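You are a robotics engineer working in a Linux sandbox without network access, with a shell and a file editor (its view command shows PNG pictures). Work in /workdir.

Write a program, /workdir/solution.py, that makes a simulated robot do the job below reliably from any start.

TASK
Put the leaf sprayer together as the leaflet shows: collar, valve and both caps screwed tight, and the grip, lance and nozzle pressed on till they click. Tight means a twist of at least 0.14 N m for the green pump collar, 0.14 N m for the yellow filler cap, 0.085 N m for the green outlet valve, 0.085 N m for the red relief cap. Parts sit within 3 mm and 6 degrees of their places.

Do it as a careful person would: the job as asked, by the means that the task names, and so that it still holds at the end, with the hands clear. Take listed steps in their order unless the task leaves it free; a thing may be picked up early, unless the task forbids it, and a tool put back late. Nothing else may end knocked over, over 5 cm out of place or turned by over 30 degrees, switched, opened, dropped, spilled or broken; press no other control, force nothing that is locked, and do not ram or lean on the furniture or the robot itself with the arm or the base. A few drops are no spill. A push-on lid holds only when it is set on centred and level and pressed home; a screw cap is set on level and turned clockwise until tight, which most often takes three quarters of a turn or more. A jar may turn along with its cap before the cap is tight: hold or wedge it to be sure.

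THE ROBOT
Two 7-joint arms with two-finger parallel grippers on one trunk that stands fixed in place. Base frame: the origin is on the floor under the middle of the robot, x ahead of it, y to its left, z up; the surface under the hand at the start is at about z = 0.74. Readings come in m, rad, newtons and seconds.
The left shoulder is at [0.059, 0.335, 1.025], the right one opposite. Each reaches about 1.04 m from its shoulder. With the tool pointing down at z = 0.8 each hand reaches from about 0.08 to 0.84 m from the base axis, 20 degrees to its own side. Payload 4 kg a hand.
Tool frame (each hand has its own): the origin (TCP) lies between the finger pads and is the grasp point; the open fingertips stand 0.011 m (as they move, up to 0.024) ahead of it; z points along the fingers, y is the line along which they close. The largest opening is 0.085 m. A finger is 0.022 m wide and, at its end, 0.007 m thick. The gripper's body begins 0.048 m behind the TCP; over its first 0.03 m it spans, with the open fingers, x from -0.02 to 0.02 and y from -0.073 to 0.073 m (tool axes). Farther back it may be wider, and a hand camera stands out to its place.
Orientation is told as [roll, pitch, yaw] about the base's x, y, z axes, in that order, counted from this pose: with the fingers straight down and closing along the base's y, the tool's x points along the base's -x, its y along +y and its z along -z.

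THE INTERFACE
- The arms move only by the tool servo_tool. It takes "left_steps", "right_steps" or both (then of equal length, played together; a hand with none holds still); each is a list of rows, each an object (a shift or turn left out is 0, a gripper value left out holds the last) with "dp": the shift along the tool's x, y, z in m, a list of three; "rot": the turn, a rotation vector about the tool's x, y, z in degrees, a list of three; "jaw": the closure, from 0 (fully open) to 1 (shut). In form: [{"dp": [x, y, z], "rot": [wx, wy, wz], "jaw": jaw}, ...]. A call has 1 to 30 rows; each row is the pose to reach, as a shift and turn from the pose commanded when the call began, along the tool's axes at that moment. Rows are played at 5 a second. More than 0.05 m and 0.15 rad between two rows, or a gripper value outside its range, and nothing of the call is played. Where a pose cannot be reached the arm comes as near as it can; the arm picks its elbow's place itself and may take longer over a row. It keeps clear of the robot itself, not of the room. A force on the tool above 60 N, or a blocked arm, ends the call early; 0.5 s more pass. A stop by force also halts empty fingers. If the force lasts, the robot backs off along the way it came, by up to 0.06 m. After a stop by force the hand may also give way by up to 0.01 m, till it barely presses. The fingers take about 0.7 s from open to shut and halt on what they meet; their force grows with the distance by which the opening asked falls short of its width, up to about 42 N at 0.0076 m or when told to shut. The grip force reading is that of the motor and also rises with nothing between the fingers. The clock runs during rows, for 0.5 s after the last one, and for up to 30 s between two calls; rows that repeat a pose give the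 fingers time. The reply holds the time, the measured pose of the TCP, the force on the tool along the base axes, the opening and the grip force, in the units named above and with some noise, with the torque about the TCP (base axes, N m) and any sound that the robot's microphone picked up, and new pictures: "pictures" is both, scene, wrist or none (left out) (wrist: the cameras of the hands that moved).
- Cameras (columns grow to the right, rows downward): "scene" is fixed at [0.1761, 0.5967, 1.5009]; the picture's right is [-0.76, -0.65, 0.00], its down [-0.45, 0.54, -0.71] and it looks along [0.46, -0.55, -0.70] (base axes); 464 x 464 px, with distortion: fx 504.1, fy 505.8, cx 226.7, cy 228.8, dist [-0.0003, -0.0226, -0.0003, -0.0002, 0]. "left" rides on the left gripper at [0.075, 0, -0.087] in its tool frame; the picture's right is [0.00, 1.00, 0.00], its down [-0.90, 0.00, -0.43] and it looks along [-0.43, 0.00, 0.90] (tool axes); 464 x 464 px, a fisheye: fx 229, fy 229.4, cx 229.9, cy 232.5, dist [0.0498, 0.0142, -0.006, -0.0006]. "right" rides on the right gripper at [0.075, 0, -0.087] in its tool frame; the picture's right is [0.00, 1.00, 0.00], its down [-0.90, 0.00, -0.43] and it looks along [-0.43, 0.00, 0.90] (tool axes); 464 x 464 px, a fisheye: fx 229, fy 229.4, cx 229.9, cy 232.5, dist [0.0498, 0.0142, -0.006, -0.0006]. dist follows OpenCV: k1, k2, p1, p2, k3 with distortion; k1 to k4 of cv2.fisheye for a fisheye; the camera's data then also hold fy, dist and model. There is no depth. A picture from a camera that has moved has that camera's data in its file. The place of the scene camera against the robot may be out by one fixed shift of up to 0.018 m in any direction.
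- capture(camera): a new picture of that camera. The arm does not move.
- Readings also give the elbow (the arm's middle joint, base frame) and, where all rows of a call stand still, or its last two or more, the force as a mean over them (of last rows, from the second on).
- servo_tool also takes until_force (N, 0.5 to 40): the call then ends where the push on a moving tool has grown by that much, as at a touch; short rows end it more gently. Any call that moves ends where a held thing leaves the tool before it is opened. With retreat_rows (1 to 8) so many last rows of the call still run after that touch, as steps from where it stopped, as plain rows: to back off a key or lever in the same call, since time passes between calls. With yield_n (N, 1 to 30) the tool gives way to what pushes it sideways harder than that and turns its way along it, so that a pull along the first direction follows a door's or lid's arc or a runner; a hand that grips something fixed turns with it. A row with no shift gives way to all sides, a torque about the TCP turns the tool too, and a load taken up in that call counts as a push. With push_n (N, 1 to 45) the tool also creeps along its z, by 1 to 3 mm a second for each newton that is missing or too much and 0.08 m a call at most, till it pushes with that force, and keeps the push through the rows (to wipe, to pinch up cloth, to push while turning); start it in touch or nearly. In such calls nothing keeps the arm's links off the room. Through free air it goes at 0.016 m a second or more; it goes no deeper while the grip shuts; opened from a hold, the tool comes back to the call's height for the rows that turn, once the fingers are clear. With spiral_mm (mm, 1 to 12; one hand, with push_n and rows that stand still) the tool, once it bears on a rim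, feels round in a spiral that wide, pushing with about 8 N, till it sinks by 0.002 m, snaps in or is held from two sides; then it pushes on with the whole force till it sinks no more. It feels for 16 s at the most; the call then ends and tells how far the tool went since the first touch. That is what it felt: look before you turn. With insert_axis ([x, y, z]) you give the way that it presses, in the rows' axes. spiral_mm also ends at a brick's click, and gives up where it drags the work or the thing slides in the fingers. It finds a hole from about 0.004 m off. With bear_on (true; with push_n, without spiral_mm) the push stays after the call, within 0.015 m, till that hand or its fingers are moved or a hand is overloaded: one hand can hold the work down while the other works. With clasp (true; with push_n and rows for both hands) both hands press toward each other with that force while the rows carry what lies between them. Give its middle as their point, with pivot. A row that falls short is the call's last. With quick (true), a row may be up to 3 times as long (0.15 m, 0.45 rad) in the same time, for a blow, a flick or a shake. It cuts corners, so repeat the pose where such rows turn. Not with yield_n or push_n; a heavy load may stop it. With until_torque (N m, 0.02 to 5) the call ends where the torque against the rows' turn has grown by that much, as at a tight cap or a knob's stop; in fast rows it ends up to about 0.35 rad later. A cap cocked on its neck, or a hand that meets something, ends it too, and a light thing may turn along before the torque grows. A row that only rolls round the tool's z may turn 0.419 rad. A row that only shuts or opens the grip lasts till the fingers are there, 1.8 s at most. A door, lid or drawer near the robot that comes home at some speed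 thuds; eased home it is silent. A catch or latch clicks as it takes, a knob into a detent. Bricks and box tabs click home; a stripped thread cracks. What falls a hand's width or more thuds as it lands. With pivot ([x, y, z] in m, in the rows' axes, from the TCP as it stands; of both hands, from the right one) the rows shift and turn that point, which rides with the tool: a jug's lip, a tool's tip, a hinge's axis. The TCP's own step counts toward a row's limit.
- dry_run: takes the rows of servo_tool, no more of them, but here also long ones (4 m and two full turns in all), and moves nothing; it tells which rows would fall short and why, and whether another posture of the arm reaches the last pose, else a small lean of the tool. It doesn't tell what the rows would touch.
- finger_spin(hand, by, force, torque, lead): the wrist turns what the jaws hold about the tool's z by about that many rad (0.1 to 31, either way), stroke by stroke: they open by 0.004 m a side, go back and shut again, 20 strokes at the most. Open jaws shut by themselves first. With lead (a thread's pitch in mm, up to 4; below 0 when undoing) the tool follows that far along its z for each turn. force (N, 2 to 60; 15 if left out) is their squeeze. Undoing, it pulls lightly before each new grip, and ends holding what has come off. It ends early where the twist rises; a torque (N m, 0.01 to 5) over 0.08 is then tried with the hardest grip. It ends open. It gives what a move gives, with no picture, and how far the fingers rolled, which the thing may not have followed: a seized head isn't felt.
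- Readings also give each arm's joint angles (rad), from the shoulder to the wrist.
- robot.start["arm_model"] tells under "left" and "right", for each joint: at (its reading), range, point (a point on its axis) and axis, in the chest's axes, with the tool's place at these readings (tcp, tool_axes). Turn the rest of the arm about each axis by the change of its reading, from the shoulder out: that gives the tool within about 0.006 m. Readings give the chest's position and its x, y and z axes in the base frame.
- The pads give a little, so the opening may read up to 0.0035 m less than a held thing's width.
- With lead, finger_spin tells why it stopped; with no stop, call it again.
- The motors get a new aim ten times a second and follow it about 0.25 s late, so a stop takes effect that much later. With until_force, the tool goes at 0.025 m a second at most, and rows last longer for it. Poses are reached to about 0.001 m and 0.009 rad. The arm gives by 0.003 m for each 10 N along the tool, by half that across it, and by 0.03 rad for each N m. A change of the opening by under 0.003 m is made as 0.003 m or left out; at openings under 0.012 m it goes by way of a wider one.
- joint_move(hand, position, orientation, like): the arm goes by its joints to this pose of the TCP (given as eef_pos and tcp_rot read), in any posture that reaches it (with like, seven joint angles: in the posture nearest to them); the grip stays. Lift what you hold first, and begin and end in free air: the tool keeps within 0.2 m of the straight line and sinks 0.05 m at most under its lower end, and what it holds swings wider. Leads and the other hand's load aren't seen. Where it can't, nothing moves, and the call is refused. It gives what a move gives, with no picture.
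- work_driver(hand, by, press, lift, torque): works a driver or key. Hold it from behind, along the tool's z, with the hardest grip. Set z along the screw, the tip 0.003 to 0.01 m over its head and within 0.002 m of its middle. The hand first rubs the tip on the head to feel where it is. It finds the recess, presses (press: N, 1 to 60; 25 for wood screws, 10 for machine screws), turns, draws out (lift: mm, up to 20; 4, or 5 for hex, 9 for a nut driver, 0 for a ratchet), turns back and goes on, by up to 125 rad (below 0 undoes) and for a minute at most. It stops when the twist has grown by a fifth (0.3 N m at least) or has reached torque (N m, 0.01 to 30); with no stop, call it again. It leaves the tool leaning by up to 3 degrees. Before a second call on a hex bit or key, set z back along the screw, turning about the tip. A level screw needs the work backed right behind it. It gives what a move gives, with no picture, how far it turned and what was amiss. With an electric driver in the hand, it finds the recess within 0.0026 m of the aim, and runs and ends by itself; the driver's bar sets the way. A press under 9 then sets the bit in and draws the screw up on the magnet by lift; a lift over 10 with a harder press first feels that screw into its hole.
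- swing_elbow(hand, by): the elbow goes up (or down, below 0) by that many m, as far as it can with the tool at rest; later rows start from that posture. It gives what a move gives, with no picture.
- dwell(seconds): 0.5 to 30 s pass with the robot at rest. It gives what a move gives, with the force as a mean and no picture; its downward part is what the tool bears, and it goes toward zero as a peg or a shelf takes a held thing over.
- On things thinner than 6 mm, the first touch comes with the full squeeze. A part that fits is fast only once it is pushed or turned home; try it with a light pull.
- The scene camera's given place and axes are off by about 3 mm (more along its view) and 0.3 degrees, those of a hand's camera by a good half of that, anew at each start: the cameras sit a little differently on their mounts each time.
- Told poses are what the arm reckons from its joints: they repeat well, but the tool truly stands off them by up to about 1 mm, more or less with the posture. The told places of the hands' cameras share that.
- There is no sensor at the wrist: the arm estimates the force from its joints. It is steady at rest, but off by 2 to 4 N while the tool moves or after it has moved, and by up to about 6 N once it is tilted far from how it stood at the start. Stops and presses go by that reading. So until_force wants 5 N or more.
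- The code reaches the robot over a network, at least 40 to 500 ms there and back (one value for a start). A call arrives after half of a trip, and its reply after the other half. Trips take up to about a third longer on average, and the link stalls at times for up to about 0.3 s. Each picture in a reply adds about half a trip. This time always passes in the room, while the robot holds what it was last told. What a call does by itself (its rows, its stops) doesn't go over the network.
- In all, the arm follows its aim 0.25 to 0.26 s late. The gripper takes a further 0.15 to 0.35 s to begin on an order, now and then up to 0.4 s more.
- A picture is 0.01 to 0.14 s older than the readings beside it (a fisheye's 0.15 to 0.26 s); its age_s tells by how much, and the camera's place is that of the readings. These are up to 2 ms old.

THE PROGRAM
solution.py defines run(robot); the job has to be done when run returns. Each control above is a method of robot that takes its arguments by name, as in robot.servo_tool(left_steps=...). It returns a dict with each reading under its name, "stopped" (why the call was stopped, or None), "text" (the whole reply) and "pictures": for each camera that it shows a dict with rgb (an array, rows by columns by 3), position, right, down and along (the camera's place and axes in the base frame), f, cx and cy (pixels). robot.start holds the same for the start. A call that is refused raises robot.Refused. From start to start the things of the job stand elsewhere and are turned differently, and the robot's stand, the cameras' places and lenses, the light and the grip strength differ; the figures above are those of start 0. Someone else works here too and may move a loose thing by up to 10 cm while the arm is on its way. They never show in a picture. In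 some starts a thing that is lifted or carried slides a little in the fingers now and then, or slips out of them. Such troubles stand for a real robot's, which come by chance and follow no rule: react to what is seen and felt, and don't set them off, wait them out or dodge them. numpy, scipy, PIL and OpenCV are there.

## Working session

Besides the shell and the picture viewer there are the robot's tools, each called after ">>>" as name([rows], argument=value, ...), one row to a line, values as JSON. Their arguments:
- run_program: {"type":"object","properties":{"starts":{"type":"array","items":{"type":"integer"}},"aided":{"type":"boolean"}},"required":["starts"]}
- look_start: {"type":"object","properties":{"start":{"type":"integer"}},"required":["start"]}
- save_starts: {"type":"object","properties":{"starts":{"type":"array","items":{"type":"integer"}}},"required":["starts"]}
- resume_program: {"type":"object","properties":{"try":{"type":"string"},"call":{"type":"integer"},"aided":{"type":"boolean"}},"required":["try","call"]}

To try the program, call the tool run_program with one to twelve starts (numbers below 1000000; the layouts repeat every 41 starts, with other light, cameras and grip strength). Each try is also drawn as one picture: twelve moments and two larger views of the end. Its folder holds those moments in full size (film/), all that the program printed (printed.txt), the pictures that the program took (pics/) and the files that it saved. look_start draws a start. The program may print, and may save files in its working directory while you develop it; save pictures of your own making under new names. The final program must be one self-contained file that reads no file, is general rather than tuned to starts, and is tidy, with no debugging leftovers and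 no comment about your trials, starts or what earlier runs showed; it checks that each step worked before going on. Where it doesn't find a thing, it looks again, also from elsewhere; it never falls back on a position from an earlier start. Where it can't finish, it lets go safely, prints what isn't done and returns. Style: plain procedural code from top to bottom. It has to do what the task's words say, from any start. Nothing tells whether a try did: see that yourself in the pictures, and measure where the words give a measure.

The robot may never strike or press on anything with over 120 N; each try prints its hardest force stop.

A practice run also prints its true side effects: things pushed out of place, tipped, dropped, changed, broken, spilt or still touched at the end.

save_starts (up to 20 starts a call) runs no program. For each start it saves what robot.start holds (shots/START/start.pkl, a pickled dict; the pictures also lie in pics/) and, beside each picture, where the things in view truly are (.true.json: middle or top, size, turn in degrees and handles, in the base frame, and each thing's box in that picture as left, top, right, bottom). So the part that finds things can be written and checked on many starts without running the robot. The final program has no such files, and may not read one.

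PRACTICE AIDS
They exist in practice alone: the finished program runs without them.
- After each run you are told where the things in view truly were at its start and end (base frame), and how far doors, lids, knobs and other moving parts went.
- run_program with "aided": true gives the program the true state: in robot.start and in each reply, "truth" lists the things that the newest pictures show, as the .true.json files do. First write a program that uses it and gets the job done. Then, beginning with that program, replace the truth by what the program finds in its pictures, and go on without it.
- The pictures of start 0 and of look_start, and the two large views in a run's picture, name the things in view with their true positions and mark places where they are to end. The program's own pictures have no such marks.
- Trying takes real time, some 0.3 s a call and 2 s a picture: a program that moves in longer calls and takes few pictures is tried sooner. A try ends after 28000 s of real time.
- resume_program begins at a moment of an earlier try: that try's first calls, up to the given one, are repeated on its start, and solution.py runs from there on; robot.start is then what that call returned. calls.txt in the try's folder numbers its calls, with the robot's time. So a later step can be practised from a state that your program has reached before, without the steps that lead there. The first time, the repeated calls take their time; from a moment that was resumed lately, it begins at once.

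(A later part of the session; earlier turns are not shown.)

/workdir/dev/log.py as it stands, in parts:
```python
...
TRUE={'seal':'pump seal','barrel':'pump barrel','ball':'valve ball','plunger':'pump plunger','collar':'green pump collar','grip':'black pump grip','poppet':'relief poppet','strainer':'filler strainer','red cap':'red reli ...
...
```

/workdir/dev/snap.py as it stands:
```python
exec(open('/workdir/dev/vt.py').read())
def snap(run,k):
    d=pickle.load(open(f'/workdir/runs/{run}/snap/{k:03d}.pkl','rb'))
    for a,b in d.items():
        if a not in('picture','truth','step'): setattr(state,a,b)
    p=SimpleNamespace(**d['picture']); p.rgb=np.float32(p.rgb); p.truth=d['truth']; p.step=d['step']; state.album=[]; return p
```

```bash
cd /workdir; export OMP_NUM_THREADS=1 OPENBLAS_NUM_THREADS=1; cat src/[a-z]_*.py > /tmp/clean.py; python -m pyflakes /tmp/clean.py 2>&1 | head; awk 'length>120' /tmp/clean.py; head -30 dev/sim.py; timeout 500 python dev/sim.py 3 2>&1 | tail -5
```

```text
python3.13: No module named pyflakes
"""Kinematic dry run of the whole job without vision: checks planning and routing on the true layouts."""
import sys,time,glob,os; sys.path.insert(0,'/workdir/dev')
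for f in sorted(glob.glob('/workdir/src/[a-z]_*.py')): exec(compile(open(f).read(),f,'exec'))
import warnings; warnings.simplefilter('ignore')
import cam,truth as TR,pickle
np.set_printoptions(suppress=True,precision=2,linewidth=170)
TRUE={'seal':'pump seal','barrel':'pump barrel','ball':'valve ball','plunger':'pump plunger','collar':'green pump collar','grip':'black pump grip','poppet':'relief poppet','strainer':'filler strainer','red cap':'red relief cap','yellow cap':'yellow filler cap','dip tube':'dip tube','valve':'green outlet valve','lance':'brass lance','filter':'nozzle filter','nozzle':'orange nozzle'}
class Fake:
    class Refused(Exception): pass
    def __init__(s,n):
        s.start=cam.start(n); s.r=dict(s.start); state.reading=s.r; s.T={h:measured(h) for h in HANDS}; s.name=None; s.turned=0; s.notes=[]; s.jm=0
        for h in HANDS: s.r[h+'_ft_torque']=[0,0,0]
    def put(s,h,T,q=None):
        if q is None:
            q0=posture(h,s.T[h],np.array(s.r[h+'_joint angles'])); dq=abs(posture(h,T,q0)-q0).max()
            if dq>.6: s.notes.append('%s WHIRL %.1f'%(s.name,dq))
        s.T[h]=T; s.r=dict(s.r); s.r[h+'_eef_pos']=T[:3,3]/1000; s.r[h+'_tcp_rot']=Rotation.from_matrix((T@DOWNWARD)[:3,:3]).as_euler('xyz'); q=s.r[h+'_joint angles']=posture(h,T,np.array(s.r[h+'_joint angles'] if q is None else q))
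        far=np.linalg.norm(mirrored(h,T)[:3,3]-WRIST_TO_TCP*mirrored(h,T)[:3,2]-SHOULDER)
        if far>730 or (abs(q)>JOINT_LIMITS+[0,0,0,.05,.6,.12,.17]).any(): s.notes.append('%s LIMIT %s %.0f'%(s.name,q,far))
        if headroom(T)<63: s.notes.append('%s HEAD %.0f'%(s.name,headroom(T)))
        if state.tank is not None and s.name:
            c=clearance(obstacles(s.name),carry(T,hand_shape(round(opening(h)))[1]),2)
            if c<-2.5 and not s.pushing: s.notes.append('%s HIT %.1f'%(s.name,c))
    def servo_tool(s,**k):
        s.pushing=sys._getframe(3).f_code.co_name in('press','stroke','wind','lower'); s.r=dict(s.r,stopped=None,heard='click' if sys._getframe(3).f_code.co_name=='press' else None,text='')
        for h in HANDS:
            t0=s.r[h+'_ft_torque'][2]; T0=s.T[h]; rows=k.get(h+'_steps',[]); assert len(rows)<=30; zc=PARTS[s.name]['rest'] if 'until_force' in k and sys._getframe(3).f_code.co_name=='lower' and h in state.held else None
            for r in rows:
                T=T0@pose(np.array(r.get('dp',[0,0,0]))*1000,Rotation.from_rotvec(r.get('rot',[0,0,0]),degrees=True).as_matrix()); g=gap(T,s.T[h])
                assert g[0]<50 and (g[1]<8.59 or g[1]<24 and angle(T[:3,2],s.T[h][:3,2])<.01 and g[0]<.01),g
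== start 3
The sprayer is put together.
  tank [660.    0.5] cpu 42 sim 675 jm 0 ['seal HIT -3.1', 'c:(0, 310)', 'r:(0, 100)', 'y:(0, 310)', 'v:(16, 120)', 'nozzle right lean 68', 'stage nozzle', 'nozzle right lean 56']
```

```bash
cd /workdir; cat src/[a-z]_*.py dev/log.py dev/over.py > solution.py; python -c "import ast;ast.parse(open('solution.py').read())"
```

```text
(no output)
```

>>> run_program(starts=[101,82,81,79,80,83,84,76], aided=true)

```text
start 101: the program ran to its end; ended at 1220 s after 576 calls; force stops 0; side effects: none; picture: runs/030_start101/film.png
truly, at the start (base frame, m): pump seal middle [0.448, 0.053, 0.75], turned 73.0 degrees; pump barrel middle [0.657, 0.399, 0.758], turned -12.0 degrees; valve ball middle [0.442, 0.172, 0.749], turned 92.0 degrees; pump plunger middle [0.67, 0.21, 0.803], turned -90.0 degrees; filler strainer middle [0.689, -0.505, 0.762], turned -4.0 degrees; dip tube middle [0.71, -0.4, 0.802], turned -90.0 degrees; nozzle filter middle [0.366, -0.22, 0.749], turned 107.0 degrees; relief poppet middle [0.466, 0.234, 0.763], turned 111.0 degrees; green pump collar middle [0.608, 0.214, 0.765], turned 115.0 degrees; black pump grip middle [0.738, 0.196, 0.763], turned -78.0 degrees; yellow filler cap middle [0.607, -0.472, 0.759], turned 70.0 degrees; green outlet valve middle [0.487, -0.224, 0.762], turned -156.0 degrees; brass lance middle [0.68, 0.29, 0.793], turned -90.0 degrees; orange nozzle middle [0.578, -0.26, 0.766], turned -90.0 degrees; red relief cap middle [0.55, -0.332, 0.763], turned -76.0 degrees; sprayer tank middle [0.61, -0.075, 0.81], turned -90.0 degrees
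truly, at the end (base frame, m): nozzle filter middle [0.641, -0.061, 0.983], turned 117.0 degrees; green pump collar middle [0.629, 0.007, 0.87], turned 54.0 degrees; black pump grip middle [0.628, 0.006, 0.918], turned -121.0 degrees; yellow filler cap middle [0.586, -0.103, 0.863], turned 130.0 degrees; green outlet valve middle [0.639, -0.06, 0.878], turned -109.0 degrees; brass lance middle [0.641, -0.061, 0.94], turned -150.0 degrees; orange nozzle middle [0.635, -0.058, 0.99], turned -109.0 degrees; red relief cap middle [0.574, -0.034, 0.863], turned -67.0 degrees; muslin middle [0.547, -0.643, 0.757], its own corners [[0.653, -0.579, 0.741], [0.612, -0.685, 0.741], [0.574, -0.785, 0.761], [0.4, -0.572, 0.741]], 38% lying open
let go over the neck: seal
Trouble: the seal has slipped
Trouble: the left hand was stopped on its way
Trouble: the ball lies otherwise than it seemed
let go over the neck: plunger
Trouble: the plunger has slipped
let go over the neck: dip tube
Trouble: the dip tube has slipped
Trouble: the lance has slipped
The sprayer is put together.

start 82: the program ran to its end; ended at 1057 s after 568 calls; force stops 0; side effects: none; picture: runs/030_start82/film.png
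truly, at the start (base frame, m): pump seal middle [0.49, -0.128, 0.749], turned 109.0 degrees; pump barrel middle [0.731, 0.333, 0.788], turned -91.0 degrees; valve ball middle [0.469, 0.151, 0.749], turned -95.0 degrees; pump plunger middle [0.72, 0.16, 0.803], turned -90.0 degrees; filler strainer middle [0.796, -0.208, 0.775], turned 156.0 degrees; dip tube middle [0.76, -0.45, 0.802], turned -90.0 degrees; nozzle filter middle [0.49, -0.265, 0.749], turned 100.0 degrees; relief poppet middle [0.511, 0.323, 0.754], turned -24.0 degrees; green pump collar middle [0.661, 0.086, 0.765], turned 0.0 degrees; black pump grip middle [0.643, 0.316, 0.756], turned -136.0 degrees; yellow filler cap middle [0.68, -0.4, 0.762], turned -90.0 degrees; green outlet valve middle [0.483, -0.424, 0.753], turned -3.0 degrees; brass lance middle [0.73, 0.24, 0.793], turned -90.0 degrees; orange nozzle middle [0.628, -0.31, 0.766], turned -90.0 degrees; red relief cap middle [0.571, -0.481, 0.763], turned -118.0 degrees; sprayer tank middle [0.66, -0.125, 0.81], turned -90.0 degrees
truly, at the end (base frame, m): pump plunger middle [0.672, -0.048, 0.861], turned -120.0 degrees; green pump collar middle [0.672, -0.048, 0.87], turned -42.0 degrees; black pump grip middle [0.673, -0.047, 0.918], turned 138.0 degrees; yellow filler cap middle [0.639, -0.161, 0.863], turned -88.0 degrees; green outlet valve middle [0.688, -0.112, 0.878], turned -127.0 degrees; brass lance middle [0.69, -0.114, 0.94], turned -69.0 degrees; orange nozzle middle [0.684, -0.112, 0.991], turned -106.0 degrees; red relief cap middle [0.621, -0.094, 0.863], turned -155.0 degrees; muslin middle [0.596, -0.694, 0.757], its own corners [[0.703, -0.63, 0.741], [0.662, -0.735, 0.741], [0.623, -0.835, 0.761], [0.449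, -0.622, 0.741]], 38% lying open
Trouble: the seal lies otherwise than it seemed
let go over the neck: plunger
Trouble: the plunger has slipped
let go over the neck: strainer
Trouble: the strainer has slipped
Trouble: the fingers missed the red cap
Trouble: the fingers missed the valve
let go over the neck: filter
Trouble: the filter has slipped
The sprayer is put together.

start 81: the program ran to its end; ended at 1306 s after 619 calls; force stops 0; side effects: none; picture: runs/030_start81/film.png
truly, at the start (base frame, m): pump seal middle [0.445, 0.065, 0.744], turned -63.0 degrees; pump barrel middle [0.781, 0.35, 0.797], turned -106.0 degrees; valve ball middle [0.489, 0.31, 0.749], turned 135.0 degrees; pump plunger middle [0.72, 0.26, 0.803], turned -90.0 degrees; filler strainer middle [0.835, -0.145, 0.766], turned 130.0 degrees; dip tube middle [0.76, -0.35, 0.802], turned -90.0 degrees; nozzle filter middle [0.561, -0.323, 0.758], turned -21.0 degrees; relief poppet middle [0.538, 0.242, 0.763], turned 163.0 degrees; green pump collar middle [0.629, 0.293, 0.765], turned -168.0 degrees; black pump grip middle [0.776, 0.267, 0.763], turned -24.0 degrees; yellow filler cap middle [0.664, -0.272, 0.762], turned 160.0 degrees; green outlet valve middle [0.493, -0.31, 0.755], turned -147.0 degrees; brass lance middle [0.73, 0.34, 0.793], turned -90.0 degrees; orange nozzle middle [0.628, -0.21, 0.766], turned -90.0 degrees; red relief cap middle [0.603, -0.385, 0.763], turned 164.0 degrees; sprayer tank middle [0.66, -0.025, 0.81], turned -90.0 degrees
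truly, at the end (base frame, m): green pump collar middle [0.676, 0.05, 0.87], turned 143.0 degrees; black pump grip middle [0.676, 0.049, 0.918], turned -66.0 degrees; yellow filler cap middle [0.638, -0.062, 0.863], turned 173.0 degrees; green outlet valve middle [0.689, -0.017, 0.878], turned -74.0 degrees; brass lance middle [0.692, -0.016, 0.94], turned -117.0 degrees; orange nozzle middle [0.685, -0.014, 0.991], turned -109.0 degrees; red relief cap middle [0.624, 0.007, 0.863], turned -154.0 degrees; muslin middle [0.596, -0.594, 0.757], its own corners [[0.703, -0.53, 0.741], [0.662, -0.635, 0.741], [0.623, -0.735, 0.761], [0.449, -0.522, 0.741]], 38% lying open
Trouble: the seal is not where it was
Trouble: the left hand was stopped on its way
Trouble: the seal lies otherwise than it seemed
let go over the neck: plunger
Trouble: the plunger has slipped
Trouble: the left hand was stopped on its way
let go over the neck: dip tube
Trouble: the dip tube has slipped
let go over the neck: filter
Trouble: the filter has slipped
The sprayer is put together.

start 79: the program ran to its end; ended at 1162 s after 611 calls; force stops 1, the hardest at 60 N; side effects: none; picture: runs/030_start79/film.png
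truly, at the start (base frame, m): pump seal middle [0.551, 0.092, 0.753], turned -107.0 degrees; pump barrel middle [0.674, 0.359, 0.797], turned -159.0 degrees; valve ball middle [0.55, 0.353, 0.758], turned -52.0 degrees; pump plunger middle [0.72, 0.26, 0.803], turned -90.0 degrees; filler strainer middle [0.709, -0.271, 0.775], turned -15.0 degrees; dip tube middle [0.76, -0.35, 0.802], turned -90.0 degrees; nozzle filter middle [0.512, -0.321, 0.758], turned -54.0 degrees; relief poppet middle [0.493, 0.3, 0.754], turned -79.0 degrees; green pump collar middle [0.635, 0.25, 0.765], turned -90.0 degrees; black pump grip middle [0.792, 0.059, 0.763], turned -3.0 degrees; yellow filler cap middle [0.676, -0.378, 0.762], turned 113.0 degrees; green outlet valve middle [0.463, -0.187, 0.753], turned -38.0 degrees; brass lance middle [0.73, 0.34, 0.793], turned -90.0 degrees; orange nozzle middle [0.607, -0.236, 0.759], turned -145.0 degrees; red relief cap middle [0.593, -0.323, 0.763], turned -156.0 degrees; sprayer tank middle [0.66, -0.025, 0.81], turned -90.0 degrees
truly, at the end (base frame, m): green pump collar middle [0.671, 0.061, 0.87], turned -144.0 degrees; black pump grip middle [0.672, 0.062, 0.918], turned -32.0 degrees; yellow filler cap middle [0.638, -0.052, 0.863], turned 147.0 degrees; green outlet valve middle [0.687, -0.004, 0.878], turned -107.0 degrees; orange nozzle middle [0.682, -0.003, 0.991], turned -106.0 degrees; red relief cap middle [0.62, 0.016, 0.863], turned -112.0 degrees; muslin middle [0.597, -0.593, 0.757], its own corners [[0.703, -0.529, 0.741], [0.662, -0.635, 0.741], [0.624, -0.735, 0.761], [0.45, -0.522, 0.741]], 38% lying open
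let go over the neck: seal
Trouble: the seal has slipped
Trouble: the poppet is not where it was
Trouble: the right hand was stopped on its way
Trouble: the poppet is not where it was
Trouble: the fingers met something on their way to the poppet
Trouble: the fingers met something on their way to the poppet
Trouble: the poppet lies otherwise than it seemed
let go over the neck: dip tube
Trouble: the dip tube has slipped
let go over the neck: filter
Trouble: the filter has slipped
The sprayer is put together.

start 80: the program ran to its end; ended at 1107 s after 558 calls; force stops 0; side effects: none; picture: runs/030_start80/film.png
truly, at the start (base frame, m): pump seal middle [0.422, -0.134, 0.744], turned -51.0 degrees; pump barrel middle [0.631, 0.157, 0.797], turned 71.0 degrees; valve ball middle [0.556, 0.319, 0.749], turned -63.0 degrees; pump plunger middle [0.72, 0.16, 0.803], turned -90.0 degrees; filler strainer middle [0.862, -0.471, 0.763], turned -85.0 degrees; dip tube middle [0.76, -0.45, 0.802], turned -90.0 degrees; nozzle filter middle [0.598, -0.3, 0.758], turned -164.0 degrees; relief poppet middle [0.522, 0.271, 0.763], turned -58.0 degrees; green pump collar middle [0.635, 0.319, 0.762], turned -163.0 degrees; black pump grip middle [0.787, 0.29, 0.763], turned -16.0 degrees; yellow filler cap middle [0.68, -0.4, 0.762], turned -90.0 degrees; green outlet valve middle [0.487, -0.439, 0.756], turned 119.0 degrees; brass lance middle [0.73, 0.24, 0.793], turned -90.0 degrees; orange nozzle middle [0.651, -0.296, 0.759], turned -142.0 degrees; red relief cap middle [0.513, -0.544, 0.754], turned 141.0 degrees; sprayer tank middle [0.66, -0.125, 0.81], turned -90.0 degrees
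truly, at the end (base frame, m): green pump collar middle [0.684, -0.057, 0.87], turned 89.0 degrees; black pump grip middle [0.685, -0.058, 0.918], turned -63.0 degrees; yellow filler cap middle [0.645, -0.168, 0.863], turned -65.0 degrees; green outlet valve middle [0.697, -0.122, 0.878], turned -141.0 degrees; brass lance middle [0.699, -0.124, 0.94], turned -104.0 degrees; orange nozzle middle [0.692, -0.122, 0.991], turned -109.0 degrees; red relief cap middle [0.631, -0.1, 0.863], turned 134.0 degrees; muslin middle [0.597, -0.693, 0.757], its own corners [[0.703, -0.629, 0.741], [0.662, -0.735, 0.741], [0.624, -0.835, 0.761], [0.45, -0.622, 0.741]], 38% lying open
let go over the neck: seal
Trouble: the seal has slipped
let go over the neck: barrel
Trouble: the barrel has slipped
let go over the neck: poppet
Trouble: the poppet has slipped
The sprayer is put together.

start 83: the program ran to its end; ended at 1077 s after 541 calls; force stops 0; side effects: none; picture: runs/030_start83/film.png
truly, at the start (base frame, m): pump seal middle [0.457, 0.084, 0.752], turned -143.0 degrees; pump barrel middle [0.738, 0.15, 0.797], turned -102.0 degrees; valve ball middle [0.439, 0.203, 0.749], turned -43.0 degrees; pump plunger middle [0.67, 0.21, 0.803], turned -90.0 degrees; filler strainer middle [0.854, -0.116, 0.766], turned -158.0 degrees; dip tube middle [0.71, -0.4, 0.802], turned -90.0 degrees; nozzle filter middle [0.492, -0.298, 0.758], turned 61.0 degrees; relief poppet middle [0.496, 0.218, 0.763], turned -113.0 degrees; green pump collar middle [0.609, 0.222, 0.765], turned -143.0 degrees; black pump grip middle [0.712, 0.062, 0.763], turned -51.0 degrees; yellow filler cap middle [0.63, -0.385, 0.762], turned 139.0 degrees; green outlet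 valve middle [0.51, -0.206, 0.762], turned -13.0 degrees; brass lance middle [0.68, 0.29, 0.793], turned -90.0 degrees; orange nozzle middle [0.626, -0.307, 0.759], turned 171.0 degrees; red relief cap middle [0.426, -0.4, 0.754], turned 96.0 degrees; sprayer tank middle [0.61, -0.075, 0.81], turned -90.0 degrees
truly, at the end (base frame, m): pump plunger middle [0.621, 0.008, 0.861], turned -122.0 degrees; green pump collar middle [0.621, 0.008, 0.87], turned 154.0 degrees; black pump grip middle [0.62, 0.008, 0.918], turned -75.0 degrees; yellow filler cap middle [0.583, -0.103, 0.863], turned 138.0 degrees; green outlet valve middle [0.635, -0.056, 0.878], turned -151.0 degrees; brass lance middle [0.637, -0.058, 0.94], turned -101.0 degrees; orange nozzle middle [0.63, -0.056, 0.991], turned -109.0 degrees; red relief cap middle [0.568, -0.035, 0.863], turned -138.0 degrees; muslin middle [0.547, -0.643, 0.757], its own corners [[0.653, -0.579, 0.741], [0.612, -0.685, 0.741], [0.574, -0.785, 0.761], [0.4, -0.572, 0.741]], 38% lying open
let go over the neck: plunger
Trouble: the plunger has slipped
let go over the neck: poppet
Trouble: the poppet has slipped
let go over the neck: dip tube
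Trouble: the dip tube has slipped
The sprayer is put together.

start 84: the program ran to its end; ended at 949 s after 356 calls; force stops 0; side effects: none; picture: runs/030_start84/film.png
truly, at the start (base frame, m): pump seal middle [0.443, 0.003, 0.744], turned 103.0 degrees; pump barrel middle [0.667, 0.485, 0.788], turned 115.0 degrees; valve ball middle [0.467, 0.293, 0.749], turned -147.0 degrees; pump plunger middle [0.72, 0.31, 0.803], turned -90.0 degrees; filler strainer middle [0.805, 0.005, 0.775], turned -177.0 degrees; dip tube middle [0.76, -0.3, 0.802], turned -90.0 degrees; nozzle filter middle [0.439, -0.08, 0.749], turned -57.0 degrees; relief poppet middle [0.515, 0.42, 0.763], turned 23.0 degrees; green pump collar middle [0.63, 0.279, 0.765], turned 20.0 degrees; black pump grip middle [0.668, 0.185, 0.763], turned 6.0 degrees; yellow filler cap middle [0.683, -0.337, 0.762], turned -58.0 degrees; green outlet valve middle [0.489, -0.176, 0.757], turned -148.0 degrees; brass lance middle [0.73, 0.39, 0.793], turned -90.0 degrees; orange nozzle middle [0.644, -0.159, 0.759], turned 155.0 degrees; red relief cap middle [0.513, -0.28, 0.763], turned -96.0 degrees; sprayer tank middle [0.66, 0.025, 0.81], turned -90.0 degrees
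truly, at the end (base frame, m): pump seal middle [0.66, 0.108, 0.868], turned 84.0 degrees; pump barrel middle [0.661, 0.108, 0.832], turned 94.0 degrees; valve ball middle [0.467, 0.293, 0.749], turned -147.0 degrees; pump plunger middle [0.72, 0.31, 0.803], turned -90.0 degrees; filler strainer middle [0.805, 0.005, 0.775], turned -177.0 degrees; dip tube middle [0.76, -0.3, 0.802], turned -90.0 degrees; nozzle filter middle [0.439, -0.08, 0.749], turned -57.0 degrees; relief poppet middle [0.515, 0.42, 0.763], turned 23.0 degrees; green pump collar middle [0.63, 0.279, 0.765], turned 20.0 degrees; black pump grip middle [0.668, 0.185, 0.763], turned 6.0 degrees; yellow filler cap middle [0.683, -0.337, 0.762], turned -58.0 degrees; green outlet valve middle [0.489, -0.176, 0.757], turned -148.0 degrees; brass lance middle [0.73, 0.39, 0.793], turned -90.0 degrees; orange nozzle middle [0.644, -0.159, 0.759], turned 155.0 degrees; red relief cap middle [0.513, -0.28, 0.763], turned -96.0 degrees; muslin middle [0.597, -0.543, 0.757], its own corners [[0.703, -0.479, 0.741], [0.662, -0.585, 0.741], [0.624, -0.685, 0.761], [0.45, -0.472, 0.741]], 38% lying open
let go over the neck: barrel
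Trouble: the barrel has slipped
Trouble: the seal does not sit right
Trouble: no hand can take the seal
Trouble: the seal is not to be seen
Trouble: the seal is not to be seen
Trouble: the seal is not to be seen
Trouble: the seal is not to be seen
Trouble: no hand can take the seal
Trouble: the seal is not to be seen
Trouble: the seal is not to be seen
Not done: seal, barrel, ball, plunger, collar, grip, poppet, strainer, red cap, yellow cap, dip tube, valve, lance, filter, nozzle

start 76: the program ran to its end; ended at 1386 s after 628 calls; force stops 0; side effects: none; picture: runs/030_start76/film.png
truly, at the start (base frame, m): pump seal middle [0.553, -0.062, 0.753], turned -77.0 degrees; pump barrel middle [0.778, 0.069, 0.797], turned -50.0 degrees; valve ball middle [0.538, 0.198, 0.758], turned -166.0 degrees; pump plunger middle [0.72, 0.16, 0.803], turned -90.0 degrees; filler strainer middle [0.867, -0.39, 0.762], turned -60.0 degrees; dip tube middle [0.76, -0.45, 0.802], turned -90.0 degrees; nozzle filter middle [0.514, -0.269, 0.758], turned -109.0 degrees; relief poppet middle [0.571, 0.272, 0.763], turned 134.0 degrees; green pump collar middle [0.664, 0.221, 0.765], turned -107.0 degrees; black pump grip middle [0.748, 0.321, 0.755], turned 40.0 degrees; yellow filler cap middle [0.687, -0.415, 0.762], turned 127.0 degrees; green outlet valve middle [0.56, -0.209, 0.762], turned 7.0 degrees; brass lance middle [0.73, 0.24, 0.793], turned -90.0 degrees; orange nozzle middle [0.66, -0.285, 0.759], turned 158.0 degrees; red relief cap middle [0.397, -0.299, 0.754], turned 102.0 degrees; sprayer tank middle [0.66, -0.125, 0.81], turned -90.0 degrees
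truly, at the end (base frame, m): pump plunger middle [0.675, -0.056, 0.861], turned 120.0 degrees; nozzle filter middle [0.631, -0.121, 0.851], turned -89.0 degrees; green pump collar middle [0.675, -0.056, 0.87], turned -138.0 degrees; black pump grip middle [0.675, -0.054, 0.918], turned 61.0 degrees; yellow filler cap middle [0.634, -0.167, 0.863], turned 137.0 degrees; green outlet valve middle [0.687, -0.121, 0.878], turned -134.0 degrees; brass lance middle [0.689, -0.123, 0.94], turned -71.0 degrees; orange nozzle middle [0.682, -0.12, 0.983], turned -111.0 degrees; red relief cap middle [0.621, -0.098, 0.863], turned 39.0 degrees; muslin middle [0.596, -0.694, 0.757], its own corners [[0.703, -0.63, 0.741], [0.662, -0.735, 0.741], [0.623, -0.835, 0.761], [0.449, -0.622, 0.741]], 38% lying open
let go over the neck: barrel
Trouble: the barrel has slipped
let go over the neck: poppet
Trouble: the poppet has slipped
let go over the neck: dip tube
Trouble: the dip tube has slipped
The sprayer is put together.
```

```bash
cd /workdir; n=$(grep -n "MOUNT filter" runs/030_start76/log.txt | head -1 | cut -d: -f1); sed -n "$((n)),$((n+150))p" runs/030_start76/log.txt | cut -c1-230 | awk '/MOUNT nozzle/{f++} f<1 || /lower|HEARD|FINAL|press/'
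```

```text
1178.2 === MOUNT filter call 545
1178.2 has_dropped_in False  cpu 0.0
1178.2 plan_move left slant 24 lean 24 w 16+16 cpu 0.9
1178.2 DEV DEEP filter
1178.2 > take filter
1182.4  #546 servo l 11  p [ -93.5 -187.5   74.6] sl 24 yaw -134.8 F [-0.3 -3.3 -3.3] Tz -0.12 w 32.1 q [ 0.9 -0.2  0.6 -0.5]  
1182.4  picture 164
1182.4  look_closely True sup 0.95 err [-1.5  0.9 -0.5] tilt 5/0 cpu 0.2
1186.4  #548 servo l 12 {'until_force': 7} p [ -76.4 -192.4   28.9] sl 23 yaw -134.8 F [ 1.3 -1.5 -1.6] Tz -0.25 w 32.1 q [ 1.1 -0.3  0.6 -0.4]  
1188.0  #549 servo l 1  p [ -76.3 -192.3   29.3] sl 23 yaw -134.6 F [ 1.6 -1.3 -1.3] Tz -0.29 w 14.7 q [ 1.1 -0.3  0.6 -0.4]  
1189.7  #550 servo l 4  p [ -77.2 -192.9   64.5] sl 23 yaw -134.7 F [-0.1 -3.5 -1.7] Tz -0.11 w 14.7 q [ 1.  -0.3  0.7 -0.4]  
1189.7 > insert left filter
1193.9  #551 servo l 15  p [ 28.9   3.1 286.3] sl 24 yaw -125.5 F [ 0.4 -1.9  0.8] Tz -0.19 w 14.7 q [ 0.9 -0.3  1.2 -0.1]  
1193.9  picture 165
1193.9  look_in_hand sup 0.73 moved [-1.6  0.8 -1.2] [-0.  0. -0.] err [-2.3  1.3 -4.7] tilt 0/2 | before err [-0.2  0.8 -5.1] tilt 0/2
1193.9  bring target z 225.7 cpu 0.4
1193.9  track_tank True sup 0.85 at [ 650.  -108.7  748.4] -20.9 err [-0.1  1.5 -0.2] 0.1 cpu 0.1
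1198.8  #553 servo l 16 {'until_force': 7} p [ 31.    2.9 264. ] sl 24 yaw -125.4 F [-1.6  0.4 -0.6] Tz -0.19 w 14.7 q [ 0.9 -0.3  1.2 -0.1]  STOP stopped in row 16 (left hand): the force on the tool changed by as much as was aske
1198.8  lower z 230.2 cpu 0.0
1198.8  > feel_for_hole left
1200.5   #554 servo l 4  p [ 31.8   2.6 263.7] sl 24 yaw -125.4 F [-2.3  1.2  4.7] Tz -0.14 w 14.7 q [ 0.9 -0.3  1.2 -0.1]  
1202.2   #555 servo l 4  p [ 31.2   3.2 263.7] sl 24 yaw -125.5 F [-1.6 -3.8  5.8] Tz -0.10 w 14.7 q [ 0.9 -0.3  1.2 -0.1]  
1203.8   #556 servo l 4  p [ 30.7   2.8 263.7] sl 24 yaw -125.3 F [-0.1 -2.9  4.9] Tz -0.03 w 14.7 q [ 0.9 -0.3  1.2 -0.1]  
1205.5   #557 servo l 4  p [ 32.    2.3 263.8] sl 24 yaw -125.3 F [-1.9 -0.1  6.3] Tz -0.08 w 14.7 q [ 0.9 -0.3  1.2 -0.1]  
1207.1   #558 servo l 4  p [ 33.5   2.5 263.8] sl 24 yaw -125.5 F [-4.2 -2.6  6.4] Tz -0.13 w 14.7 q [ 0.9 -0.3  1.2 -0.1]  
1208.7   #559 servo l 4  p [ 31.6   3.1 263.7] sl 25 yaw -125.6 F [-1.4 -5.9  5.6] Tz -0.09 w 14.7 q [ 0.9 -0.3  1.2 -0.1]  
1210.4   #560 servo l 4  p [ 29.5   3.8 263.7] sl 24 yaw -125.4 F [ 1.8 -4.5  4.8] Tz -0.11 w 14.7 q [ 0.9 -0.3  1.1 -0.1]  
1211.5   #561 servo l 1  p [ 31.3   3.2 263.8] sl 24 yaw -125.4 F [-1.5 -1.2  1.2] Tz -0.16 w 14.7 q [ 0.9 -0.3  1.2 -0.1]  
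1211.5  feel_for_hole None cpu 0.0
1212.7  #562 servo l 2  p [ 30.9   2.5 276.7] sl 24 yaw -125.5 F [-0.9 -2.4 -0.9] Tz -0.15 w 14.7 q [ 0.9 -0.3  1.2 -0.1]  
1214.0  #563 servo l 2  p [ 30.8   2.7 285.5] sl 24 yaw -126.0 F [ 0.4 -1.9 -2.5] Tz -0.04 w 14.7 q [ 0.9 -0.3  1.2 -0.1]  
1214.0  picture 166
1214.0  look_in_hand sup 0.70 moved [ 0.  -0.7 -0.1] [-0. -0. -0.] err [-2.2  2.  -5.3] tilt 0/2 | before err [-2.6  1.4 -5.5] tilt 0/2
1214.0  bring target z 228.7 cpu 0.1
1214.0  track_tank True sup 0.76 at [ 650.4 -108.5  748.4] -20.9 err [-0.8  1.7 -0.2] 0.1 cpu 0.1
1217.9  #565 servo l 15 {'until_force': 7} p [ 30.6   2.1 263.7] sl 24 yaw -125.9 F [-0.5 -1.5  1.7] Tz 0.01 w 14.7 q [ 0.9 -0.3  1.2 -0.1]  STOP stopped in row 12 (left hand): the force on the tool changed by as much as was asked
1217.9  lower z 229.9 cpu 0.0
1219.2 #566 servo l 1  p [ 30.7   2.1 263.6] sl 24 yaw -125.9 F [-0.4 -1.5  1.4] Tz 0.01 w 22.8 q [ 0.9 -0.3  1.2 -0.1]  
1220.9 #567 servo l 4  p [ 12.4   7.4 304.8] sl 24 yaw -125.9 F [-1.8 -1.  -0.2] Tz -0.04 w 22.8 q [ 0.8 -0.3  1.2 -0.1]  
1220.9 picture 167
1220.9 > check_seat filter
1220.9  track_tank True sup 0.74 at [ 650.2 -108.6  748.2] -20.9 err [-0.9  1.6 -0.4] 0.1 cpu 0.1
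1220.9  look_at_seat True [6.  0.2 3. ] tilt 0.5 sup 0.64 TRUE seat [ -3.9  -0.3 229.9] tilt 33 relyaw 20 cpu 0.0
1285.1  lower z 249.7 cpu 0.0
1288.7  lower z 244.2 cpu 0.0
1315.8   #603 servo l 22  p [-399.8  564.6  249.8] sl 0 yaw -90.0 F [ 0.6 -2.6 -1.1] Tz -0.04 w 22.8 q [ 0.5 -0.2  1.3  0.4] HEARD thud 
1345.9  lower z 229.5 cpu 0.0
1345.9 > press right
1350.2  #613 servo r 6  p [ 39.5 -16.2 220.4] sl 90 yaw -6.5 F [ 2.9  3.4 11.9] Tz 0.18 w 23.1 q [ 1.2 -0.4  1.4  2.3] HEARD snap 
1351.6 press True cpu 0.0
1379.5 FINAL seal TRUE seat [  0.2   0.7 115.4] tilt 0 relyaw 1
1379.5 FINAL barrel TRUE seat [ 0.6 -0.3 35.4] tilt 0 relyaw 68
1379.5 FINAL ball TRUE seat [ 0.9 -1.2 39. ] tilt 23 relyaw -137
1379.5 FINAL plunger TRUE seat [ 0.6 -0.3 57.9] tilt 1 relyaw -130
1379.5 FINAL collar TRUE seat [  0.6  -0.3 104.9] tilt 0 relyaw -28
```

```bash
cd /workdir; n=$(grep -n "DEV OVER barrel" runs/030_start84/log.txt | head -1 | cut -d: -f1); sed -n "$((n)),$((n+70))p" runs/030_start84/log.txt | grep -v -E "servo|joint|swing" | cut -c1-200
```

```text
 124.0  DEV OVER barrel 124.47663640063952
 124.0  TROUBLE in insert the barrel has slipped
 124.0 > recover barrel
 124.0  > put_away left
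 127.3  > relocate_tank
 129.0   picture 23
 129.0   track_tank True sup 0.67 at [661.9  50.4 747.7] 0.1 err [ 1.9 -0.1 -0.9] 0.1 cpu 0.0
 129.0  > check_seat seal
 129.0   track_tank True sup 0.67 at [661.9  50.4 747.7] 0.1 err [ 1.9 -0.1 -0.9] 0.1 cpu 0.0
 129.0   look_at_seat False [-0.1  0.1 -6.7] tilt 0.6 sup 0.20 TRUE seat [  0.   -0.5 115.4] tilt 0 relyaw 174 cpu 0.0
 134.5   picture 24
 134.5   look_at_seat False [ 0.  -0.1 -9.3] tilt 0.1 sup 0.44 TRUE seat [  0.   -0.5 115.4] tilt 0 relyaw 174 cpu 0.0
 143.1   picture 25
 143.1   look_at_seat False [ 0.  -0.2 -9.4] tilt 0.2 sup 0.45 TRUE seat [  0.   -0.5 115.4] tilt 0 relyaw 174 cpu 0.1
 143.1   > search_round seal
 146.8    picture 26
 146.8    track_tank True sup 0.79 at [660.   51.7 748.5] -0.4 err [-0.   1.2 -0.1] -0.4 cpu 0.0
 146.8    search_parts missing ['seal'] cpu 0.2
 150.8    picture 27
 150.8    track_tank True sup 0.89 at [660.9  51.4 748.5] -0.3 err [ 0.9  0.9 -0.1] -0.3 cpu 0.0
 150.8    search_parts missing [] cpu 4.4
 157.7    picture 28
 157.7    track_tank True sup 0.95 at [661.4  51.  748.4] -0.1 err [ 1.4  0.5 -0.2] -0.1 cpu 0.0
 157.7    search_parts missing ['seal'] cpu 4.1
 165.0    picture 29
 165.0    track_tank True sup 0.90 at [660.9  51.7 748.4] -0.0 err [ 0.9  1.2 -0.2] -0.0 cpu 0.0
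 165.0    search_parts missing ['seal'] cpu 3.4
 170.7    picture 30
 170.7    track_tank True sup 0.87 at [659.5  50.  748.6] -0.4 err [-0.5 -0.5 -0. ] -0.4 cpu 0.0
 170.7    search_parts missing ['seal'] cpu 2.3
 175.7    picture 31
 175.7    track_tank True sup 0.74 at [660.6  51.1 748.7] -0.0 err [0.6 0.6 0.1] -0.0 cpu 0.0
 175.7    search_parts missing ['seal'] cpu 2.4
 180.4    picture 32
 180.4    track_tank True sup 0.74 at [661.8  50.  749. ] -0.3 err [ 1.8 -0.5  0.4] -0.3 cpu 0.0
 180.4    search_parts missing [] cpu 4.5
 191.5    picture 33
 191.5    track_tank True sup 0.67 at [661.7  50.  748. ] -0.3 err [ 1.7 -0.5 -0.6] -0.3 cpu 0.0
 191.5    search_parts missing [] cpu 5.9
 191.5   TROUBLE in check_seat the seal does not sit right
 191.5  TROUBLE in recover the seal does not sit right
 191.5 === MOUNT seal call 82
 191.5 > relocate_tank
 201.4  picture 34
 201.4  track_tank True sup 0.85 at [660.7  51.1 748.4] -0.1 err [ 0.7  0.6 -0.2] -0.1 cpu 0.0
 201.4 track_tank True sup 0.67 at [660.7  51.1 748.4] -0.1 err [ 0.7  0.6 -0.2] -0.1 cpu 0.1
 201.4 look_at_seat False [-0.   0.1 -1.2] tilt 0.1 sup 0.14 TRUE seat [  0.   -0.5 115.4] tilt 0 relyaw 174 cpu 0.0
 206.7 picture 35
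 206.7 look_at_seat False [ 0.1  0.1 -6.2] tilt 0.3 sup 0.27 TRUE seat [  0.   -0.5 115.4] tilt 0 relyaw 174 cpu 0.0
 210.1 picture 36
 210.1 look_at_seat False [ 0.2 -0.  -4.3] tilt 1.0 sup 0.25 TRUE seat [  0.   -0.5 115.4] tilt 0 relyaw 174 cpu 0.1
 210.1 has_dropped_in False  cpu 1.4
```

```bash
cd /workdir; n=$(grep -n "MOUNT poppet" runs/030_start79/log.txt | head -1 | cut -d: -f1);  m=$(grep -n "MOUNT strainer" runs/030_start79/log.txt | head -1 | cut -d: -f1); sed -n "$((n)),$((m))p" runs/030_start79/log.txt | grep -v -E "picture|track_tank" | cut -c1-260 | head -90
```

```text
 327.1 === MOUNT poppet call 173
 327.1 has_dropped_in False  cpu 0.0
 327.1 plan_move left slant 0 lean 0 w 19+16 cpu 0.8
 327.1 DEV DEEP poppet
 327.1 > take poppet
 331.1  #174 servo l 11  p [-184.1  287.3   78.8] sl 0 yaw -149.9 F [-1.4  1.  -0.1] Tz 0.03 w 35.1 q [0.6 0.2 0.7 1.2]  
 331.1  look_closely False sup 0.31 err [ 2.1 -0.4 -0. ] tilt 0/0 cpu 0.2
 331.1  TROUBLE in take the poppet is not where it was
 331.1 > recover poppet
 331.1  > relocate_tank
 335.5   #176 servo l 15  p [-25.2  26.3 219. ] sl 12 yaw -169.5 F [-1.2  0.2  0.5] Tz 0.16 w 35.1 q [0.7 0.2 1.1 1. ]  
 335.5 === MOUNT poppet call 177
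 335.5 has_dropped_in False  cpu 0.0
 335.5 > search_round poppet
 339.2  #178 servo l 14  p [-187.8  304.   181.6] sl 0 yaw -170.1 F [-0.2 -0.8 -1.1] Tz -0.05 w 35.1 q [0.4 0.2 1.  1.5]  
 339.2  search_parts missing [] cpu 0.2
 344.4  #180 servo l 20  p [-187.4  270.5  141.6] sl 0 yaw -15.4 F [-0.3  0.6  0. ] Tz 0.14 w 35.1 q [ 0.6  0.9  1.  -0.9]  
 345.6  #181 servo l 3  p [-187.6  269.9  121.8] sl 0 yaw -10.0 F [-1.6 -0.3  0.1] Tz 0.03 w 35.1 q [ 0.6  0.9  1.  -0.9]  
 345.6  search_parts missing [] cpu 2.7
 345.6 plan_move right slant 34 lean 34 w 19+16 cpu 1.3
 345.6 > take poppet
 345.6  > park left
 352.7   #183 servo l 11  p [-221.2  543.5  251.7] sl 0 yaw -19.7 F [-1.2 -1.5 -0.3] Tz 0.12 w 35.1 q [ 0.5  0.9  1.3 -0.3]  
 354.2   #184 swing l 0  p [-221.3  543.5  251.5] sl 0 yaw -19.7 F [-1.2 -0.6  0. ] Tz 0.08 w 35.1 q [ 0.5  0.6  1.3 -0.5]  
 359.8  #185 servo r 24  p [221.4 -52.2  80.7] sl 35 yaw -71.1 F [-1.6 -0.5  0.9] Tz -0.18 w 35.1 q [1.2 0.2 0.6 0.2]  STOP stopped in row 24 (right hand): the force on the tool passed its limit at 60 N (the readings are from after the stop); the commanded pos
 359.8  TROUBLE in travel the right hand was stopped on its way
 359.8  TROUBLE in take the right hand was stopped on its way
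 359.8 > recover poppet
 359.8  > relocate_tank
 362.8   #186 servo r 11  p [-35.5 -19.1 220.2] sl 12 yaw -69.9 F [ 0.5 -0.5  1.6] Tz -0.05 w 35.1 q [ 0.7  0.3  1.1 -0. ]  
 362.8 === MOUNT poppet call 187
 362.8 has_dropped_in False  cpu 0.0
 362.8 plan_move right slant 34 lean 34 w 19+16 cpu 1.1
 362.8 > take poppet
 367.1  #188 servo r 11  p [216.6 -50.1  73.2] sl 34 yaw -86.2 F [-4.  -0.4  7.3] Tz -0.01 w 35.6 q [ 1.2  0.4  0.7 -0.2]  
 369.2  #189 servo r 5  p [207.3 -55.7 252.6] sl 34 yaw -86.4 F [-1.   0.6  0.7] Tz -0.14 w 35.1 q [ 1.1  0.4  1.1 -0.3]  
 371.2  #190 joint r 0  p [205.  -56.8 256.6] sl 34 yaw -86.4 F [-1.2  1.6  2. ] Tz -0.21 w 35.1 q [ 1.   0.   1.1 -0.4]  
 373.0  #191 servo r 6  p [215.7 -50.8  71.3] sl 34 yaw -86.2 F [-4.7 -2.4  5.8] Tz 0.12 w 35.6 q [ 1.2  0.1  0.7 -0.5]  
 373.0  look_closely False sup 0.02 err [ 416.1 -359.9    0. ] tilt 0/0 cpu 0.2
 373.0  TROUBLE in take the poppet is not where it was
 373.0 > recover poppet
 373.0  > relocate_tank
 376.2   #193 servo r 11  p [-35.8 -13.  217.7] sl 12 yaw -89.3 F [0.3 0.3 0.9] Tz -0.04 w 35.1 q [ 0.7 -0.1  1.1 -0.6]  
 376.2 === MOUNT poppet call 194
 376.2 has_dropped_in False  cpu 0.0
 376.2 > search_round poppet
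 378.7  #195 servo r 8  p [164.2 -77.  157.2] sl 24 yaw -88.6 F [-1.3  0.9  0.4] Tz 0.02 w 35.1 q [ 1.  -0.1  1.  -0.3]  
 378.7  search_parts missing [] cpu 1.4
 384.5  #197 servo r 17  p [177.4 -27.4 107.8] sl 24 yaw 8.5 F [-0.8  1.5  0.3] Tz -0.21 w 35.1 q [ 1.2 -0.3  1.   1.3]  
 384.5  search_parts missing [] cpu 6.1
 384.5 plan_move right slant 45 lean 45 w 19+16 cpu 3.5
 384.5 > take poppet
 397.7  #199 servo r 13  p [198.8 -30.7  62.3] sl 45 yaw -30.1 F [-2.2 -1.   3.4] Tz -0.01 w 35.1 q [ 1.3 -0.6  0.7  1.1]  
 397.7  look_closely True sup 0.67 err [ 387.9 -301.     0. ] tilt 0/0 cpu 0.1
 399.0  #201 servo r 11 {'until_force': 7} p [198.6 -31.1  61.8] sl 45 yaw -30.1 F [-1.5 -0.6  0.6] Tz 0.15 w 35.1 q [ 1.3 -0.6  0.7  1.1]  STOP stopped in row 2 (right hand): the force on the tool changed by as much as was asked; the commanded pose now lies o
 400.0  #202 servo r 2  p [199.3 -31.6  62.6] sl 45 yaw -30.2 F [-2.9 -1.   1.8] Tz 0.09 w 35.1 q [ 1.3 -0.6  0.7  1.1]  
 400.0  TROUBLE in take the fingers met something on their way to the poppet
 400.0 > recover poppet
 400.0  > relocate_tank
 402.9   #203 servo r 10  p [-27.  -30.  218.4] sl 12 yaw -30.5 F [-0.9  0.7  0.2] Tz -0.11 w 35.1 q [ 0.7 -0.3  1.1  0.4]  
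 402.9 === MOUNT poppet call 204
 402.9 has_dropped_in False  cpu 0.0
 402.9 > search_round poppet
 405.0  #205 servo r 6  p [140.1 -34.6 158.5] sl 24 yaw -51.5 F [-0.9  0.2  1.7] Tz -0.01 w 35.1 q [ 1.  -0.2  1.   0.3]  
 405.0  search_parts missing [] cpu 1.5
 412.4  #207 servo r 23  p [159.   -6.9 149.9] sl 35 yaw 149.7 F [-1.4 -0.6  1.4] Tz 0.10 w 35.1 q [ 1.   0.4  0.6 -2.1]  
 413.7  #208 servo r 4  p [160.1  -6.1 105.8] sl 36 yaw 144.2 F [-0.6  0.1  0.9] Tz -0.01 w 35.1 q [ 1.   0.4  0.5 -2.2]  
 413.7  search_parts missing ['poppet'] cpu 6.4
 425.6  #210 servo r 21  p [134.1 -25.5 156.6] sl 24 yaw -88.1 F [-0.6  0.3  0.9] Tz 0.13 w 35.1 q [ 1.   0.   1.  -0.4]  
 425.6  search_parts missing [] cpu 9.3
 440.3  #212 servo r 21  p [157.2  -7.1 104.9] sl 36 yaw 144.3 F [-0.1  1.   0.8] Tz -0.13 w 35.1 q [ 1.   0.3  0.5 -2.2]  
 440.3  search_parts missing [] cpu 6.6
 440.3 plan_move right slant 44 lean 0 w 19+16 cpu 0.8
 440.3 > take poppet
 450.3  #214 servo r 8  p [188.6 -29.   76.8] sl 44 yaw 148.1 F [0.3 0.7 1.8] Tz -0.03 w 35.1 q [ 1.1 -0.1  0.5 -1.7]  
 450.3  look_closely True sup 0.71 err [ 387.  -299.9   23.6] tilt 45/0 cpu 0.4
 452.8  #216 servo r 11 {'until_force': 7} p [200.9 -26.1  68.4] sl 45 yaw 154.2 F [-2.9  0.6  1.1] Tz -0.18 w 35.1 q [ 1.3 -0.1  0.8 -1.7]  STOP stopped in row 7 (right hand): the force on the tool changed by as much as was asked; the commanded pose now lies 
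 453.8  #217 servo r 2  p [196.6 -37.2  81. ] sl 45 yaw 154.1 F [-0.5 -0.8  1.8] Tz -0.05 w 35.1 q [ 1.2 -0.1  0.8 -1.7]  
 453.8  TROUBLE in take the fingers met something on their way to the poppet
 453.8 > recover poppet
 453.8  > relocate_tank
 457.5   #218 servo r 13  p [-17.5   5.3 225.4] sl 12 yaw 169.4 F [-1.2  0.   0.5] Tz 0.00 w 35.1 q [ 0.8  0.3  1.2 -2.2]  
 457.5 === MOUNT poppet call 219
 457.5 has_dropped_in False  cpu 0.0
 457.5 > search_round poppet
 460.5  #220 servo r 10  p [135.1 -11.6 160.5] sl 24 yaw -127.9 F [-1.7  1.   2.5] Tz -0.30 w 35.1 q [ 1.   0.1  1.  -1.1]  
 460.5  search_parts missing [] cpu 1.1
 465.6  #222 servo r 15  p [163.5   4.9 105.4] sl 36 yaw 144.4 F [-0.6  0.6  3.5] Tz -0.19 w 35.1 q [ 1.1  0.3  0.5 -2.3]  
 465.6  search_parts missing ['poppet'] cpu 4.2
 475.2  #224 servo r 21  p [132.8 -23.7 157.8] sl 24 yaw -88.3 F [-1.4  0.3  0.3] Tz -0.10 w 35.1 q [ 1.  -0.1  1.  -0.4]  
```

```bash
cd /workdir; export OMP_NUM_THREADS=1 OPENBLAS_NUM_THREADS=1; n=$(grep -n "MOUNT poppet" runs/030_start79/log.txt | head -1 | cut -d: -f1); sed -n "$((n)),$((n+75))p" runs/030_start79/log.txt | grep -E "picture" | tr '\n' ';'; cat dev/pics.py; python - <<'E'
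import re,glob,numpy as np
rows=[]
for f in glob.glob('/workdir/runs/0[23]*_*/log.txt'):
    if int(f.split('/')[-2][:3])<21: continue
    step=None
    for l in open(f):
        m=re.search(r'> check_seat (.*)',l)
        if m: step=m.group(1).strip()
        m=re.search(r'=== MOUNT (.*) call',l)
        if m: step=m.group(1)
        m=re.search(r'look_at_seat (\w+) \[(.*?)\] tilt ([\d.]+) sup ([\d.]+) TRUE seat \[(.*?)\] tilt (\d+)',l)
        if m:
            o=np.array(m.group(2).split(),float); t=np.array(m.group(5).split(),float)
            rows.append((np.hypot(*o[:2]),step,m.group(1),o,m.group(3),m.group(4),t,m.group(6),f.split('/')[-2]))
rows=[r for r in rows if r[2]=='True']
rows.sort(key=lambda r:-r[0]); print(len(rows))
for r in rows[:14]: print(r)
E
```

```text
 331.1  picture 56; 335.5   picture 57; 339.2  picture 58; 345.6  picture 59; 362.8   picture 60; 373.0  picture 61; 376.2   picture 62; 378.7  picture 63; 384.5  picture 64; 397.7  picture 65;"""pics.py run:pattern ... : shows the pictures taken just before log lines that match, with the model drawn in."""
import sys,re; sys.path.insert(0,'/workdir/dev')
exec(open('/workdir/dev/snap.py').read()); from mont import mont
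def before(run,pat):
    k=None;out=[]
    for l in open(f'/workdir/runs/{run}/log.txt'):
        m=re.search(r'picture (\d+)',l)
        if m: k=int(m[1])
        elif re.search(pat,l): out.append((k,l.strip()))
    return out
def state_of(p,name):
    for h,(n,H) in state.held.items():
        if n==name: return measured(h)@H,NONE
    if name in state.loose: return state.loose[name],screens(name)
    if name in state.mounted: return state.tank@state.mounted[name],NONE
    return None,None
if __name__=='__main__':
    ims=[]
    for a in sys.argv[1:]:
        run,pat=a.split(':',1)
        ks=[(int(k),'') for k in pat.split(',')] if re.fullmatch(r'[\d,]+',pat) else before(run,pat)
        for k,l in ks:
            p=snap(run,k); print(run,k,l[:150]); T,B=state_of(p,p.step)
            im=cv2.resize(np.uint8(p.rgb)[:,:,::-1].copy(),(320,320),interpolation=cv2.INTER_AREA); ims.append(label(im,f'{run[4:]} {k} {p.step}'))
            if T is not None:
                _,px,*_=in_view({p.step:np.eye(4)},T,p,B); c=project(p,middle(p.step,T))
                ims.append(draw(p,{p.step:np.eye(4)},T,B,size=320,half=max(50,np.ptp(px,axis=0).max()/2+20) if len(px) else 80,centre=c))
            else: ims.append(np.zeros((320,320,3),np.uint8))
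    mont(ims,4,'/tmp/m.png')
683
(np.float64(6.003332407921453), 'filter', 'True', array([6. , 0.2, 3. ]), '0.5', '0.64', array([ -3.9,  -0.3, 229.9]), '33', '030_start76')
(np.float64(1.9104973174542799), 'yellow cap', 'True', array([-1.9,  0.2, -1.3]), '0.3', '0.80', array([4.000e-01, 1.000e-01, 1.069e+02]), '0', '026_start74')
(np.float64(1.7262676501632068), 'yellow cap', 'True', array([-1.7,  0.3, -1.7]), '0.5', '0.84', array([  0. ,   0.8, 106.9]), '0', '025_start46')
(np.float64(1.6492422502470643), 'yellow cap', 'True', array([-1.6,  0.4, -1.7]), '0.6', '0.81', array([-1.000e-01, -4.000e-01,  1.069e+02]), '0', '022_start21')
(np.float64(1.5297058540778354), 'yellow cap', 'True', array([-1.5,  0.3, -1.6]), '0.5', '0.90', array([-8.000e-01,  1.000e-01,  1.069e+02]), '0', '025_start44')
(np.float64(1.4866068747318504), 'yellow cap', 'True', array([-1.4,  0.5, -1.3]), '0.7', '0.80', array([ -0.6,  -0. , 106.9]), '0', '030_start80')
(np.float64(1.4317821063276353), 'yellow cap', 'True', array([-1.3,  0.6, -1.7]), '0.5', '0.71', array([ -0.5,  -1. , 106.9]), '0', '029_start73')
(np.float64(1.3152946437965907), 'red cap', 'True', array([-1.3,  0.2, -0.3]), '0.2', '0.84', array([ -0.8,  -1. , 106.4]), '0', '023_start53')
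(np.float64(1.2649110640673518), 'yellow cap', 'True', array([-1.2,  0.4, -1.7]), '0.6', '0.86', array([-2.000e-01,  1.000e-01,  1.069e+02]), '0', '023_start53')
(np.float64(1.236931687685298), 'yellow cap', 'True', array([-1.2,  0.3, -1.6]), '0.4', '0.80', array([ -0.4,  -0.2, 106.9]), '0', '022_start40')
(np.float64(1.2041594578792294), 'yellow cap', 'True', array([-1.2,  0.1, -1. ]), '0.2', '0.83', array([ -0.4,  -0.2, 106.9]), '0', '021_start11')
(np.float64(1.044030650891055), 'red cap', 'True', array([-1. ,  0.3, -0.6]), '0.7', '0.81', array([ -0.4,   0.4, 106.4]), '0', '022_start21')
(np.float64(1.004987562112089), 'dip tube', 'True', array([ 1. ,  0.1, -0.9]), '1.2', '0.50', array([-0.9, -0.1, 15.4]), '0', '022_start21')
(np.float64(1.0), 'filter', 'True', array([ 1.,  0., -0.]), '0.6', '0.85', array([-9.000e-01, -1.000e-01,  2.249e+02]), '0', '022_start31')
```

```bash
cd /workdir; export OMP_NUM_THREADS=1 OPENBLAS_NUM_THREADS=1; python dev/pics.py 030_start79:56,58,59,61,63,65
```

```text
030_start79 56 
030_start79 58 
030_start79 59 
030_start79 61 
030_start79 63 
030_start79 65 
```

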